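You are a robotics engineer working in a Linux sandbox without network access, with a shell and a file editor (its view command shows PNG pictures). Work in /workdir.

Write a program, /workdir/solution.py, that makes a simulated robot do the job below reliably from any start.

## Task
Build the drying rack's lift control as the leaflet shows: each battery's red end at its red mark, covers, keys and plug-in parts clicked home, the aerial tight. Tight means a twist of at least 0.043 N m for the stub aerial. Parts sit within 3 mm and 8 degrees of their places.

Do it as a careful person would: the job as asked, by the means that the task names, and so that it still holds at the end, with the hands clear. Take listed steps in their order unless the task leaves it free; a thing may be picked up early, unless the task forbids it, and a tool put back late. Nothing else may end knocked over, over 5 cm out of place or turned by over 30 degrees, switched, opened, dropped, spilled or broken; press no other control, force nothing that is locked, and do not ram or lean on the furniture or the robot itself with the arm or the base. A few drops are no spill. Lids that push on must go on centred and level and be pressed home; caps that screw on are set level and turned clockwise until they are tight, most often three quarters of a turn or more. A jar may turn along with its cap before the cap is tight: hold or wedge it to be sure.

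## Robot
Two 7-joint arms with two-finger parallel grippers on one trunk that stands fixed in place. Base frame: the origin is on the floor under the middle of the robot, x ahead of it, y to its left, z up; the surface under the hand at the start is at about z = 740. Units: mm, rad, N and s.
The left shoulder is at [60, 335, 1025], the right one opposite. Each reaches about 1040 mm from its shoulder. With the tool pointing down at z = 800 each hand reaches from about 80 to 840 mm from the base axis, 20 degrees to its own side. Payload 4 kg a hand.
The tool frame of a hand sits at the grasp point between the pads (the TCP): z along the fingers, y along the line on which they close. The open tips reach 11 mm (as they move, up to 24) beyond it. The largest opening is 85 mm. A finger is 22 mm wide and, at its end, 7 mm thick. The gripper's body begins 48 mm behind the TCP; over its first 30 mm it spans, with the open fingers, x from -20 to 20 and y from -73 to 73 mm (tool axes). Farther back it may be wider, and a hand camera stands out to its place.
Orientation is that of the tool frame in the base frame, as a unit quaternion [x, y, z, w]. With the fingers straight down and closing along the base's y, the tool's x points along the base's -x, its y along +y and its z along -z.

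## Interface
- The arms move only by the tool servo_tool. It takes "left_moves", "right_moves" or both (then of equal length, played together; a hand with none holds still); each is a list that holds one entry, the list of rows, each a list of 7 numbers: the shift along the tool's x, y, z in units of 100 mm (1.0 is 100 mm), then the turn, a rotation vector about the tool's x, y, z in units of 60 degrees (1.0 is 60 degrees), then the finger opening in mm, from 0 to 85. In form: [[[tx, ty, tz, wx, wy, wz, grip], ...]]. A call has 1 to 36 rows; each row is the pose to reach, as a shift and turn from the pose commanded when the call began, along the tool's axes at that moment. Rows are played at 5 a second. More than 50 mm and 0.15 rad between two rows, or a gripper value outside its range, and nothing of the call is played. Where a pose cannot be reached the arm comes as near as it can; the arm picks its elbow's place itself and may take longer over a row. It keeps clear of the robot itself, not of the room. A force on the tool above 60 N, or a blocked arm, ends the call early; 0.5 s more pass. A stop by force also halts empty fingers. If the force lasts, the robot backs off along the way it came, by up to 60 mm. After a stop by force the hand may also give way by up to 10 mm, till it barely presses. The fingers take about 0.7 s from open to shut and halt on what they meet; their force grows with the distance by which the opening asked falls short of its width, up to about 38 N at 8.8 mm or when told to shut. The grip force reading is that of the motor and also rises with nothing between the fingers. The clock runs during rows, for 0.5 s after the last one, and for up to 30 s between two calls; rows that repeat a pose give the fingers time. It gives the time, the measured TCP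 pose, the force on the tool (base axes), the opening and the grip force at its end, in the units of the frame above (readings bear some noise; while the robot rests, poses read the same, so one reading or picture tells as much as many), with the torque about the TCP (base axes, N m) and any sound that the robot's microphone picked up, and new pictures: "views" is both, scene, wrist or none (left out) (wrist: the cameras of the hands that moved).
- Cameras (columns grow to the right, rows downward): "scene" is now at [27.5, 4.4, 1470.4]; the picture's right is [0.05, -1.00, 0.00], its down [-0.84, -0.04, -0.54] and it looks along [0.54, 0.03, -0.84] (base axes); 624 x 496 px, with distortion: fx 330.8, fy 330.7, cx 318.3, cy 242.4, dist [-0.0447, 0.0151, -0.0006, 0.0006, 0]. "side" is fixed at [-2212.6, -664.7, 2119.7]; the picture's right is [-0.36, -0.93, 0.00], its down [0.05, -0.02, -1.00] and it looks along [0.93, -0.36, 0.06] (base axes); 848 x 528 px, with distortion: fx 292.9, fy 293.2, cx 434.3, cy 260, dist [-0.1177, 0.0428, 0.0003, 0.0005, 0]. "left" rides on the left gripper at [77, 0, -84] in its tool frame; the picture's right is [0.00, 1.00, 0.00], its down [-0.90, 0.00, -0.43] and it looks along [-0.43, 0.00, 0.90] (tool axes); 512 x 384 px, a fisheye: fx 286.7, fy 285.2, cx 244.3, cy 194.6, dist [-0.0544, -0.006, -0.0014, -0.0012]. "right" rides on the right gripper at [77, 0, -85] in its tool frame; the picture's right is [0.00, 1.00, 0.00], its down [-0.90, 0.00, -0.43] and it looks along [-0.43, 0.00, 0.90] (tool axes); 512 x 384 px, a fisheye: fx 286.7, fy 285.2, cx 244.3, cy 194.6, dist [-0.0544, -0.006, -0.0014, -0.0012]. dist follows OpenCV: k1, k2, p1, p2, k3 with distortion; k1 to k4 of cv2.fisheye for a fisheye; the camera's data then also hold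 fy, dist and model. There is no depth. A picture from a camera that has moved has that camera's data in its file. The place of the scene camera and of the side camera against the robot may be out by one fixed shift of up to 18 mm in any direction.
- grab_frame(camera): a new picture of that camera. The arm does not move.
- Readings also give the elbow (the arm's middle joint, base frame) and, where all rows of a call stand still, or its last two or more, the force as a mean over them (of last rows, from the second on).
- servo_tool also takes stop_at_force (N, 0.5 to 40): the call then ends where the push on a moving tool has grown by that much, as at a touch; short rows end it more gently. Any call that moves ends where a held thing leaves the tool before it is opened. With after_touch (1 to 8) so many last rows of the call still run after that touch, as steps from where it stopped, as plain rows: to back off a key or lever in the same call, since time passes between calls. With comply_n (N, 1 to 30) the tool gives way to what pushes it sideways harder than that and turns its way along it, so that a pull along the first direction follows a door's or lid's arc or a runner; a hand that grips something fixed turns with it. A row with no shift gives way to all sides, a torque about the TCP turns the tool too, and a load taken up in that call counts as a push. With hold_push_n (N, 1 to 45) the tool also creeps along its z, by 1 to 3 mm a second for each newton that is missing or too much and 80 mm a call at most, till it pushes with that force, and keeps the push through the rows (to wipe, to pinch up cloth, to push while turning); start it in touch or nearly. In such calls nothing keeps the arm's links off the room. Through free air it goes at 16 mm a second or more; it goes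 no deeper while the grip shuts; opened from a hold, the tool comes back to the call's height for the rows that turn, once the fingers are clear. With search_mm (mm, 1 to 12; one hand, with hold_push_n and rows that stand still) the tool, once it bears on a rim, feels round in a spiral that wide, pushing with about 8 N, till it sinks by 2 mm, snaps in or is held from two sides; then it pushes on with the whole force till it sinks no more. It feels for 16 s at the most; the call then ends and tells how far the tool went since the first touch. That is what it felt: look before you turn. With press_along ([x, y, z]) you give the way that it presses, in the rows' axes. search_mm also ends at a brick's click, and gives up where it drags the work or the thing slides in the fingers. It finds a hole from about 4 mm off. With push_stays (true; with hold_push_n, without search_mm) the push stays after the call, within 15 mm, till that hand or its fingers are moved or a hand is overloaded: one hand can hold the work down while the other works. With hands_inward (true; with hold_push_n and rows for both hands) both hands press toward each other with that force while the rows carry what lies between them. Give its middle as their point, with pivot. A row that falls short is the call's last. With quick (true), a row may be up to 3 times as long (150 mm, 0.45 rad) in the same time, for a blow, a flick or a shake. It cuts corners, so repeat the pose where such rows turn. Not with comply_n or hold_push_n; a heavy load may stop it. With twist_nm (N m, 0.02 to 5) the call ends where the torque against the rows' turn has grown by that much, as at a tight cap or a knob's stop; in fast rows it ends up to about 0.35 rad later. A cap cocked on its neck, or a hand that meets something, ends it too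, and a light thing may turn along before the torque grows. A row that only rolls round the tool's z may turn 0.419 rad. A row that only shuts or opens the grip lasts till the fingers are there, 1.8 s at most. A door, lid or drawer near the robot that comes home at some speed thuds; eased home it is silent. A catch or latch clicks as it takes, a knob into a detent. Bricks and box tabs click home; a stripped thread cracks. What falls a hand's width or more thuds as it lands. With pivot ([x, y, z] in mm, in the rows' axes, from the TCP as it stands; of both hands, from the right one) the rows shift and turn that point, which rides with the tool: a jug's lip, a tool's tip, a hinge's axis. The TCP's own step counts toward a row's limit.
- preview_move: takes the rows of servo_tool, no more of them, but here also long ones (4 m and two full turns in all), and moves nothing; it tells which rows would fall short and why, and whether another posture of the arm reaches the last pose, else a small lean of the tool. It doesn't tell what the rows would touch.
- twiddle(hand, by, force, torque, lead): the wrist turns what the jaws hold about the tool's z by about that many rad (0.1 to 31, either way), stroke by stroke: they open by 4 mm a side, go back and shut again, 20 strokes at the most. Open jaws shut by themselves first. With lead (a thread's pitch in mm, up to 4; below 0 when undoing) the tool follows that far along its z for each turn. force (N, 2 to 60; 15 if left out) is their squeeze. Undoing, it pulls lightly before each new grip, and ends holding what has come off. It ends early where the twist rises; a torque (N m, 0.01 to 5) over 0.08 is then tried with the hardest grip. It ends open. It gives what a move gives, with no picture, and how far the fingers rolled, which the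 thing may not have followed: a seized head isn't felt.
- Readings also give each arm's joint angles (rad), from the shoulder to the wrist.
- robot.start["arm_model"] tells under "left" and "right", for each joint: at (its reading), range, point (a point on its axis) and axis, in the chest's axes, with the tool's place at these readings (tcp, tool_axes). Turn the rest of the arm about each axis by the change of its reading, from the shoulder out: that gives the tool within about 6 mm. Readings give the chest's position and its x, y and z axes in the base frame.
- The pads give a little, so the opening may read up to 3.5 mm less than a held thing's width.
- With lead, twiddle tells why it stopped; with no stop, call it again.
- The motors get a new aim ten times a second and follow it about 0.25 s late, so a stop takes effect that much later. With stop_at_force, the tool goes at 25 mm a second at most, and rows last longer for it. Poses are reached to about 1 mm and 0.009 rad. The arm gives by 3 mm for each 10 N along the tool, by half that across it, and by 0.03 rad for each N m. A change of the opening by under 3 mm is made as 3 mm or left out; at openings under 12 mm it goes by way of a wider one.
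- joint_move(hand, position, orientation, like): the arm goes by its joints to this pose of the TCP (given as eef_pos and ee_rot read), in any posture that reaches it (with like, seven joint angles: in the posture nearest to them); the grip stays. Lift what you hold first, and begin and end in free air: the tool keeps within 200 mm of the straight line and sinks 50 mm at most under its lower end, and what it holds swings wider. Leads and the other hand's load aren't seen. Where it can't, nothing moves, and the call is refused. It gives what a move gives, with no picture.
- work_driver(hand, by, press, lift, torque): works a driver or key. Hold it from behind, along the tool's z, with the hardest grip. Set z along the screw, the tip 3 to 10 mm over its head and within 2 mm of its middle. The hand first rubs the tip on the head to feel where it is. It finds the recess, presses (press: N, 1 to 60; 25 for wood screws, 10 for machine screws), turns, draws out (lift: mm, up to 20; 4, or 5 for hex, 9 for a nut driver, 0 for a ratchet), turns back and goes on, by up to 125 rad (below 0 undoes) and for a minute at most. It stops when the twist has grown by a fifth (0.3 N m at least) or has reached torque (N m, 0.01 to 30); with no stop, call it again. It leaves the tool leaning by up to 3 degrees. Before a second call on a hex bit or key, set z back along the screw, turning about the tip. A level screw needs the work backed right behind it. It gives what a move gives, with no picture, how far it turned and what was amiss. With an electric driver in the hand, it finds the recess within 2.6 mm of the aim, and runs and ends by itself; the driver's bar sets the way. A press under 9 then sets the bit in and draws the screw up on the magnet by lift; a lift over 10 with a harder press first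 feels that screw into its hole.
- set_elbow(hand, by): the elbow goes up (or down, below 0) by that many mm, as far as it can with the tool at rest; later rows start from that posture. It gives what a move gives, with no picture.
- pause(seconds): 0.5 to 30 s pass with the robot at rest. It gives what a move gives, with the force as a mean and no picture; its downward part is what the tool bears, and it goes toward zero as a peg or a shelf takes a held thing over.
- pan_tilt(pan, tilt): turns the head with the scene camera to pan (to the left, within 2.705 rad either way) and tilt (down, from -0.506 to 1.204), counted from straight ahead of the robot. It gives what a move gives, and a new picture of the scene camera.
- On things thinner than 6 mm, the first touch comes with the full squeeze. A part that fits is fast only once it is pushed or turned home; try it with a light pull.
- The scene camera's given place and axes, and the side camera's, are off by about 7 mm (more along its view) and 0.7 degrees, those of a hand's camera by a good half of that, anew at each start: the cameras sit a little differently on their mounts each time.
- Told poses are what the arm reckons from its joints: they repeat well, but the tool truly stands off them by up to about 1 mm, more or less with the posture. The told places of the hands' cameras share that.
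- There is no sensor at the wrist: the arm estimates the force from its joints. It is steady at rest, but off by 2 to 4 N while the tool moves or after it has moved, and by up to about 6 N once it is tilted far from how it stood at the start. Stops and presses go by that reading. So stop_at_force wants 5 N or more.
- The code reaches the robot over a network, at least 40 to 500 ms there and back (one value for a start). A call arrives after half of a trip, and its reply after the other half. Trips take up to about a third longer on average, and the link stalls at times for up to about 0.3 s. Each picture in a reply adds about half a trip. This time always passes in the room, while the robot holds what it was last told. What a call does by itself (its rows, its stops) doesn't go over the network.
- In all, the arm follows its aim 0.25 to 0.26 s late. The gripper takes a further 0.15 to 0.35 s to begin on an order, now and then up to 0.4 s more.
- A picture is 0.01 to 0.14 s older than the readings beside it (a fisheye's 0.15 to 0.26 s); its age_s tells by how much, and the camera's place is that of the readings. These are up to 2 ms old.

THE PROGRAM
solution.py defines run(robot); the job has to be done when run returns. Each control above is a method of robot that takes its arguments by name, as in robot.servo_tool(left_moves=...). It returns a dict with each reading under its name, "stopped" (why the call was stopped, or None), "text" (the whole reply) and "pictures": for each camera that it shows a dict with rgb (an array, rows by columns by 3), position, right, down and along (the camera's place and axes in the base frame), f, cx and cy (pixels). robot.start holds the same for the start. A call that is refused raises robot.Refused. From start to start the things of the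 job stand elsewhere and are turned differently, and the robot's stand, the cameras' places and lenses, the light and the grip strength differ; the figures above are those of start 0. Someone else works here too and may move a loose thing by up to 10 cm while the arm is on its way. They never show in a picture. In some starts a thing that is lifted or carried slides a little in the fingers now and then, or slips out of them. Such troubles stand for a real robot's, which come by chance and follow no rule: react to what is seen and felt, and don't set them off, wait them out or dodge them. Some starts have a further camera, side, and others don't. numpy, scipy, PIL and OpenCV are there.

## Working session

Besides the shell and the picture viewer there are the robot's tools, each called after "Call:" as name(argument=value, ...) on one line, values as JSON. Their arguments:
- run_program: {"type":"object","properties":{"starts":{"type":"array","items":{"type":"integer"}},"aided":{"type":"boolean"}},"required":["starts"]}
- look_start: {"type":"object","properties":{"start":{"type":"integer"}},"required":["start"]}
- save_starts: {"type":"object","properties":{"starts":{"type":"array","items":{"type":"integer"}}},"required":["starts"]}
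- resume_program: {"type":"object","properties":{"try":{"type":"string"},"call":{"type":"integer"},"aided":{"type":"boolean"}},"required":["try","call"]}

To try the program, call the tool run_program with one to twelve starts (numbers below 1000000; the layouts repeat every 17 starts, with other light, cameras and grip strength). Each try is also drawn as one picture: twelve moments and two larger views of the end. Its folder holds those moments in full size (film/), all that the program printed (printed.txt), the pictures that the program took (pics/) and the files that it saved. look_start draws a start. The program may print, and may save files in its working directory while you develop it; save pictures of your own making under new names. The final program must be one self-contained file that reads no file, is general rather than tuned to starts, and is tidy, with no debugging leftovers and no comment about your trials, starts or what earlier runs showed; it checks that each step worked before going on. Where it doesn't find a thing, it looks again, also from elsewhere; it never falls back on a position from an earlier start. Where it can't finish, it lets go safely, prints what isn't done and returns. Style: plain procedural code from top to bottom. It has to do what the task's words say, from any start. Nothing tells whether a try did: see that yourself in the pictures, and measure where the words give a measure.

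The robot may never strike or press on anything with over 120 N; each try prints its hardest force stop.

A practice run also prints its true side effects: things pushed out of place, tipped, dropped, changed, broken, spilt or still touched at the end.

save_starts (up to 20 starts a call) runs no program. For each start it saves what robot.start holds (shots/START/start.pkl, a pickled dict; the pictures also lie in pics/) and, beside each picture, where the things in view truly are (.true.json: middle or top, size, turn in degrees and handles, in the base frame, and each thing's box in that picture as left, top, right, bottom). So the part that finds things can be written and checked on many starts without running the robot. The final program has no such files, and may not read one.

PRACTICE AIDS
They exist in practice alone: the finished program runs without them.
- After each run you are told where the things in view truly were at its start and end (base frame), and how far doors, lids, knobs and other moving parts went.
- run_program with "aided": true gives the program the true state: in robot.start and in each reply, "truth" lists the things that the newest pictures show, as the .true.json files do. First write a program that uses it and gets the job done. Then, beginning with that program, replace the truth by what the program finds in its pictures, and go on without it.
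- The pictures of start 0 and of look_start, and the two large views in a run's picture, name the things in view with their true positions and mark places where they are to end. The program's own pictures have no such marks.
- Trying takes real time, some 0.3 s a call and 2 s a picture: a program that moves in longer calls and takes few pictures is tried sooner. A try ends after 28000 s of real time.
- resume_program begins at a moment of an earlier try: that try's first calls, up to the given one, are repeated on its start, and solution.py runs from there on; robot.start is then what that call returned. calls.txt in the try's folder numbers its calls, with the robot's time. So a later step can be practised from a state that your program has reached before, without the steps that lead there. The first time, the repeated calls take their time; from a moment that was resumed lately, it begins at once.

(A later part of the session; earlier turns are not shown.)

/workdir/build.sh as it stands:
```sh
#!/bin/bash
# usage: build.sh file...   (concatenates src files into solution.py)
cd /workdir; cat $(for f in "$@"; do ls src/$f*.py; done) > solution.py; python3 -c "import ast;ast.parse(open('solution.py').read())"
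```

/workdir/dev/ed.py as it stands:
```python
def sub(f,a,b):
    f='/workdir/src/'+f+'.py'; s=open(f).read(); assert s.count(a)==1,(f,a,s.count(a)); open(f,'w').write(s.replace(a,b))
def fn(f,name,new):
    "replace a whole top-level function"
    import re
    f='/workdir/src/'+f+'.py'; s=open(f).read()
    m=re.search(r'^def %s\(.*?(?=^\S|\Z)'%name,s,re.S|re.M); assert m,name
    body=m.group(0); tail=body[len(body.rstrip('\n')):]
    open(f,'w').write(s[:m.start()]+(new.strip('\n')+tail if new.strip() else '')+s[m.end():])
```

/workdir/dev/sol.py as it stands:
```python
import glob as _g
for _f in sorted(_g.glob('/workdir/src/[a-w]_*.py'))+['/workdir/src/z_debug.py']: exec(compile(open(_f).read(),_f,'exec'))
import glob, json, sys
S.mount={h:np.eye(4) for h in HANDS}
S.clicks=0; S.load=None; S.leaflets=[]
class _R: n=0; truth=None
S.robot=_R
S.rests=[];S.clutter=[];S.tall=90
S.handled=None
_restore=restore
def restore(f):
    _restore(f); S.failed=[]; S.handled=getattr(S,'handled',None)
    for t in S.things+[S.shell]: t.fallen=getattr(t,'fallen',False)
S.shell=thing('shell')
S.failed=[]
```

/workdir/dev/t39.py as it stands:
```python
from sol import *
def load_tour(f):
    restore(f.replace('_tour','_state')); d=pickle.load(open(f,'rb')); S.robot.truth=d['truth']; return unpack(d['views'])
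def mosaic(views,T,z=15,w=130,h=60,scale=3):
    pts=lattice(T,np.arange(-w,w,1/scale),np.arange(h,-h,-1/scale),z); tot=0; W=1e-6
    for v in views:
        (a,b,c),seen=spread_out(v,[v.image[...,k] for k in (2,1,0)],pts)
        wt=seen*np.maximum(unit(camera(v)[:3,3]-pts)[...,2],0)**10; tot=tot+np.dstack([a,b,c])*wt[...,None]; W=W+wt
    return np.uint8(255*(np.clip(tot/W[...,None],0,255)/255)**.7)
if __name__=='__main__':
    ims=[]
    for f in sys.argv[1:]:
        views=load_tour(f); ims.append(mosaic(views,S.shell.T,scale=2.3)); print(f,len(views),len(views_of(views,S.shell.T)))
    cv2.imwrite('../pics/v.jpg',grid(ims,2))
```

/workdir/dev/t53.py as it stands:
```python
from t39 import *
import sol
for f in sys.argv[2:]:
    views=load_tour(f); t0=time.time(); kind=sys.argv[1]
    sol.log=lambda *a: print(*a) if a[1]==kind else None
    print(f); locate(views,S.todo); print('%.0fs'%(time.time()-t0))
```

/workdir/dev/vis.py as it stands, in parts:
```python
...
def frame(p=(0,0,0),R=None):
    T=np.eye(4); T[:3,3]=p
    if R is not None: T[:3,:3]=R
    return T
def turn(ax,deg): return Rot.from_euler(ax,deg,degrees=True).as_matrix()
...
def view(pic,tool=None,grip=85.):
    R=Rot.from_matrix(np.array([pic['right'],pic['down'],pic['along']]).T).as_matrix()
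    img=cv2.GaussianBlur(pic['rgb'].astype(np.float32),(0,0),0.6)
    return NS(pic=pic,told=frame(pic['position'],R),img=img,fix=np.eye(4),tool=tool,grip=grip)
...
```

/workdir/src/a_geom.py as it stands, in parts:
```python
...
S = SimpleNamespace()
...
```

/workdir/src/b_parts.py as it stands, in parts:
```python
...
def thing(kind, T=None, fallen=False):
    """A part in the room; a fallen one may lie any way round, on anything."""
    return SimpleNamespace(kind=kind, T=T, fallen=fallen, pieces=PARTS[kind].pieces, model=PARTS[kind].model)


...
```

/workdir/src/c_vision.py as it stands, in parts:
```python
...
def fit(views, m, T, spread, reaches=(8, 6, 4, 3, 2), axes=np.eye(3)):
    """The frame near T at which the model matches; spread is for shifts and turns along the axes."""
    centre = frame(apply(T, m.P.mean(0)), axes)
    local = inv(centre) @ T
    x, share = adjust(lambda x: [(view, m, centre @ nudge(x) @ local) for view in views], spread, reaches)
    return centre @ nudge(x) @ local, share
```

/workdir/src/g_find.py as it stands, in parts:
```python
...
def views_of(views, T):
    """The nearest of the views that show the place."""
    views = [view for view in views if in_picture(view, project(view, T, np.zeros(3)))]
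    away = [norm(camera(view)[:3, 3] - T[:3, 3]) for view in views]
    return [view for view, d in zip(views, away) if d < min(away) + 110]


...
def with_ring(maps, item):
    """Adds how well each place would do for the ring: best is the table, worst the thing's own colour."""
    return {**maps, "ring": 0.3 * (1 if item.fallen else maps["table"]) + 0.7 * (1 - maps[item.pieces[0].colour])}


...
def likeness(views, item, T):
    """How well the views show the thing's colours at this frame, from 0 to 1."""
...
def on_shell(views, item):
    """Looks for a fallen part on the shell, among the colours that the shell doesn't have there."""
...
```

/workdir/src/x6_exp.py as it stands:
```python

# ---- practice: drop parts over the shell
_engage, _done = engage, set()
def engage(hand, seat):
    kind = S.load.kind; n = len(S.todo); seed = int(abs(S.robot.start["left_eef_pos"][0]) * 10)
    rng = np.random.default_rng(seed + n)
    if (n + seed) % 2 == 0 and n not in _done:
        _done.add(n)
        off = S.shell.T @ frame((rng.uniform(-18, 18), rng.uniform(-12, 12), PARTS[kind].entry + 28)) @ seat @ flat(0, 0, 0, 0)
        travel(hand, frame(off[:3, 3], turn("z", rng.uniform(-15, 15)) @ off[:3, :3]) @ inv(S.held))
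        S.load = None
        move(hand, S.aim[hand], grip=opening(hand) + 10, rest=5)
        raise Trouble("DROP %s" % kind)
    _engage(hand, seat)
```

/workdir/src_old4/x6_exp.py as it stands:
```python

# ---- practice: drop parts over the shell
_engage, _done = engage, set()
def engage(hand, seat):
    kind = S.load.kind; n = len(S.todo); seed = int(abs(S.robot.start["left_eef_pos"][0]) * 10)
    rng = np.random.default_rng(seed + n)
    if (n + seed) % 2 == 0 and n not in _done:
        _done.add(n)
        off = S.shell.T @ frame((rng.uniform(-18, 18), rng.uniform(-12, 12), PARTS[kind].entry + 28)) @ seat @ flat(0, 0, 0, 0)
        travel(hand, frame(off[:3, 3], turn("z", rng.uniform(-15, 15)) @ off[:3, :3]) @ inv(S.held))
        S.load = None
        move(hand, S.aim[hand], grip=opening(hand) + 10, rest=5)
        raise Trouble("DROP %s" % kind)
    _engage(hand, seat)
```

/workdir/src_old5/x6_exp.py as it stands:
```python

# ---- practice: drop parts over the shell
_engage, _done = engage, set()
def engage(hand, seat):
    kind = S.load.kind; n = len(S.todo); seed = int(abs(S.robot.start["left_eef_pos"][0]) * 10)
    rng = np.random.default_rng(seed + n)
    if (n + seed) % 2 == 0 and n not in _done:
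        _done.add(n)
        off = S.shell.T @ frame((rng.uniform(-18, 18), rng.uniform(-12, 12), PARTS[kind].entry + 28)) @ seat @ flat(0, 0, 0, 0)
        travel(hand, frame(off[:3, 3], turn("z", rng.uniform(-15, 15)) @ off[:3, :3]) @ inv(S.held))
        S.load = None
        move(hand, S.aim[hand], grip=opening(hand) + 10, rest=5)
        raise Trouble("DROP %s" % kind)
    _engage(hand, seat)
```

```bash
cd /workdir/dev; export OMP_NUM_THREADS=1 OPENBLAS_NUM_THREADS=1; python3 t18.py 0 18 19 3 21 5 23 24 25 > /tmp/a.txt & python3 t18.py 26 27 28 12 30 31 32 33 > /tmp/b.txt; wait; cat /tmp/a.txt /tmp/b.txt | cut -c1-330
```

```text
0 0 bat l3/0 | bat l15/10 | boa l12/0 | buz l3/0 | rad r9/10 | cov r11/10 | pla r7/0 | aer r3/9,r11/44,l4/0,sw140 | whe r3/0 | gre l4/0,l13/45,l4/0 3s | yel r12/35,r4/0 | red r6/14,r19/35,r6/0 | blu r11/35,r5/0
18 1 bat l5/0 | bat l11/10 | boa l12/0 | buz l2/0 | rad l7/10 | cov r9/0 | pla r7/0 | aer r6/5,r12/44,r3/0,sw180 | whe l5/0 | gre r20/35,r5/0 | yel r3/0,r12/35,r4/0 | red r3/0,r11/35,r6/0 3s | blu r12/14,r11/35,r5/0
19 2 bat l3/0 | bat l11/10 | boa r13/0 | buz l5/0 | rad l8/10 | cov r9/0 | pla r7/0 | aer r4/9,r17/44,r2/0,sw180 | whe r2/0 | gre r5/14,r15/45,r4/0 | yel r3/0,r15/45,r4/0 | red r27/37,r15/45,r6/0 6s | blu r4/0,r14/45,r4/0
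3 3 bat l8/1 | bat l7/0 | boa l7/0,l12/0 | buzzer MISSING | rad l8/10 | cov r9/0 | pla r7/0 | aer r4/9,r16/44,l3/0,sw179 3s | whe l4/0 | gre r6/0,r19/35,l5/0 | yel r4/0,r17/35,r5/0 | red r17/35,r6/0 | blu l7/14,r15/45,l6/0 5s
21 4 bat l10/2 | bat l20/12 | boa l12/5 | buz l4/0 | rad l8/0 | cov r15/20 | pla r7/0 | aer r4/9,r16/44,r3/0,sw100 | whe r2/0 | gre r4/0,r11/35,r4/0 5s | yel r4/0,r11/35,r4/0 | red r16/35,r6/0 | blu r12/35,r4/0
5 5 bat l4/0 | bat l19/8 | boa l12/4 | buz r4/0 | rad l10/0 | cov r8/0 | pla r7/0 | aer r3/9,r14/44,r2/0,sw180 | whe r3/0 | gre r14/45,r4/0 | yel r23/35,r4/0 | red r14/35,r6/0 | blu r3/0,r13/45,r4/0 3s
23 6 bat l3/0 | bat l13/2 | boa l21/5 | buz l3/0 | rad l7/10 | cov l9/10 | pla l7/0 | aer r5/9,r11/44,l3/0,sw180 | whe l3/0 | gre r12/35,r5/0 | yel r4/0,l17/45,l4/0 5s | red r5/0,r10/35,r6/0 2s | blu r3/0,r10/35,r5/0 2s
24 7 bat l3/0 | bat l20/11 | boa l19/8,l12/0 | buz l2/0 | rad l7/10 | cov l10/10 | pla r10/0 | aer r4/9,r13/44,l3/0,sw160 | whe l2/0 | gre l3/0,l13/45,l5/0 2s | yel r14/35,l6/0 | red r15/35,l7/0 | blu r18/35,l6/0
25 8 bat l6/8 | bat l17/20 | boa r13/5 | buz r7/10 | radio MISSING | cov r9/10 | pla r7/0 | aer l26/54,l2/0,sw180 2s | whe r5/10 | gre r4/0,l19/45,l4/0 | yel l28/45,r6/0 4s | red r17/35,r6/0 | blu r14/35,r4/0
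26 9 bat l9/2 | bat l15/12 | boa l12/6 | buz l6/10 | rad l12/20 | cov l30/20 3s | pla l8/10 | aer r19/44,l3/0,sw180 | whe l7/20 | gre r12/35,l5/0 | yel l6/14,l13/35,l4/0 | red l6/0,l13/35,l6/0 | blu r7/0,l14/35,l4/0
27 10 bat l4/0 | bat l14/8 | boa l19/10 | buz l3/0 | rad l8/10 | cov l9/10 | pla l7/0 | aer r5/9,r11/44,l3/0,sw140 | whe l8/20 | gre l3/0,r11/35,l5/0 | yel l17/35,l4/0 | red l9/27,r22/35,l7/0 | blu r12/35,l5/0
28 11 bat l3/0 | bat l27/32,l10/0 4s | boa l8/0,r13/0 | buz r2/0 | rad r7/10 | cov r7/0 | pla r7/0 | aer r16/44,r2/0,sw180 | whe r2/0 | gre r16/46,r4/0 | yel r6/14,r16/45,r4/0 | red r16/35,r6/0 | blu r3/0,r15/35,r4/0 7s
12 12 bat l3/0 | bat l29/24 | boa l16/7 | buz l9/10 | rad l11/20 | cov r12/20 | pla r10/20 | aer l18/44,l2/0,sw180 | whe r6/10 | gre r3/0,r10/35,l5/0 2s | yel r11/35,r6/10 | red r4/0,r12/35,l7/0 6s | blu r5/0,r11/35,r7/10
30 13 bat l4/0 | bat l13/14 | boa l12/5 | buz l4/10 | rad l8/1 | cov l8/10 | pla l7/0 | aer r5/9,r11/44,l3/0,sw179 | whe l3/0 | gre r7/14,r11/35,l5/0 | yel l3/0,l20/35,l4/0 | red r5/0,r10/35,l7/0 | blu r11/37T45,r18/35,l5/0
31 14 bat l3/0 | bat l13/27 | boa l21/2 | buz l4/10 | radio MISSING | cov r12/10 | pla r7/0 | aer r3/9,r13/44,r3/0,sw180 | whe r2/0 | gre r3/0,r13/35,r5/0 | yel r6/14,r12/35,r4/0 | red r12/35,r6/0 | blu l4/0,l17/35,l5/0
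32 15 bat l10/12 | bat l10/14,l11/10 | boa l12/1 | buz l2/0 | rad l8/10 | cov r11/10 | pla r8/0 | aer r4/9,r15/44,l3/0,sw180 | whe r7/10 | gre r4/0,l21/35,l5/0 | yel r5/0,l22/35,l4/0 | red r5/0,r11/35,l7/0 | blu l4/0,r14/35,l5/0 6s
33 16 bat l3/0 | bat l18/1 | boa l12/0 | buz l3/0 | rad l14/10 | cov r12/10 | pla r7/0 | aer r4/9,r12/44,l3/0,sw180 | whe r4/0 | gre r12/35,r5/0 | yel r12/35,r4/0 | red l5/0,r14/35,r6/0 | blu r11/35,r5/0
```

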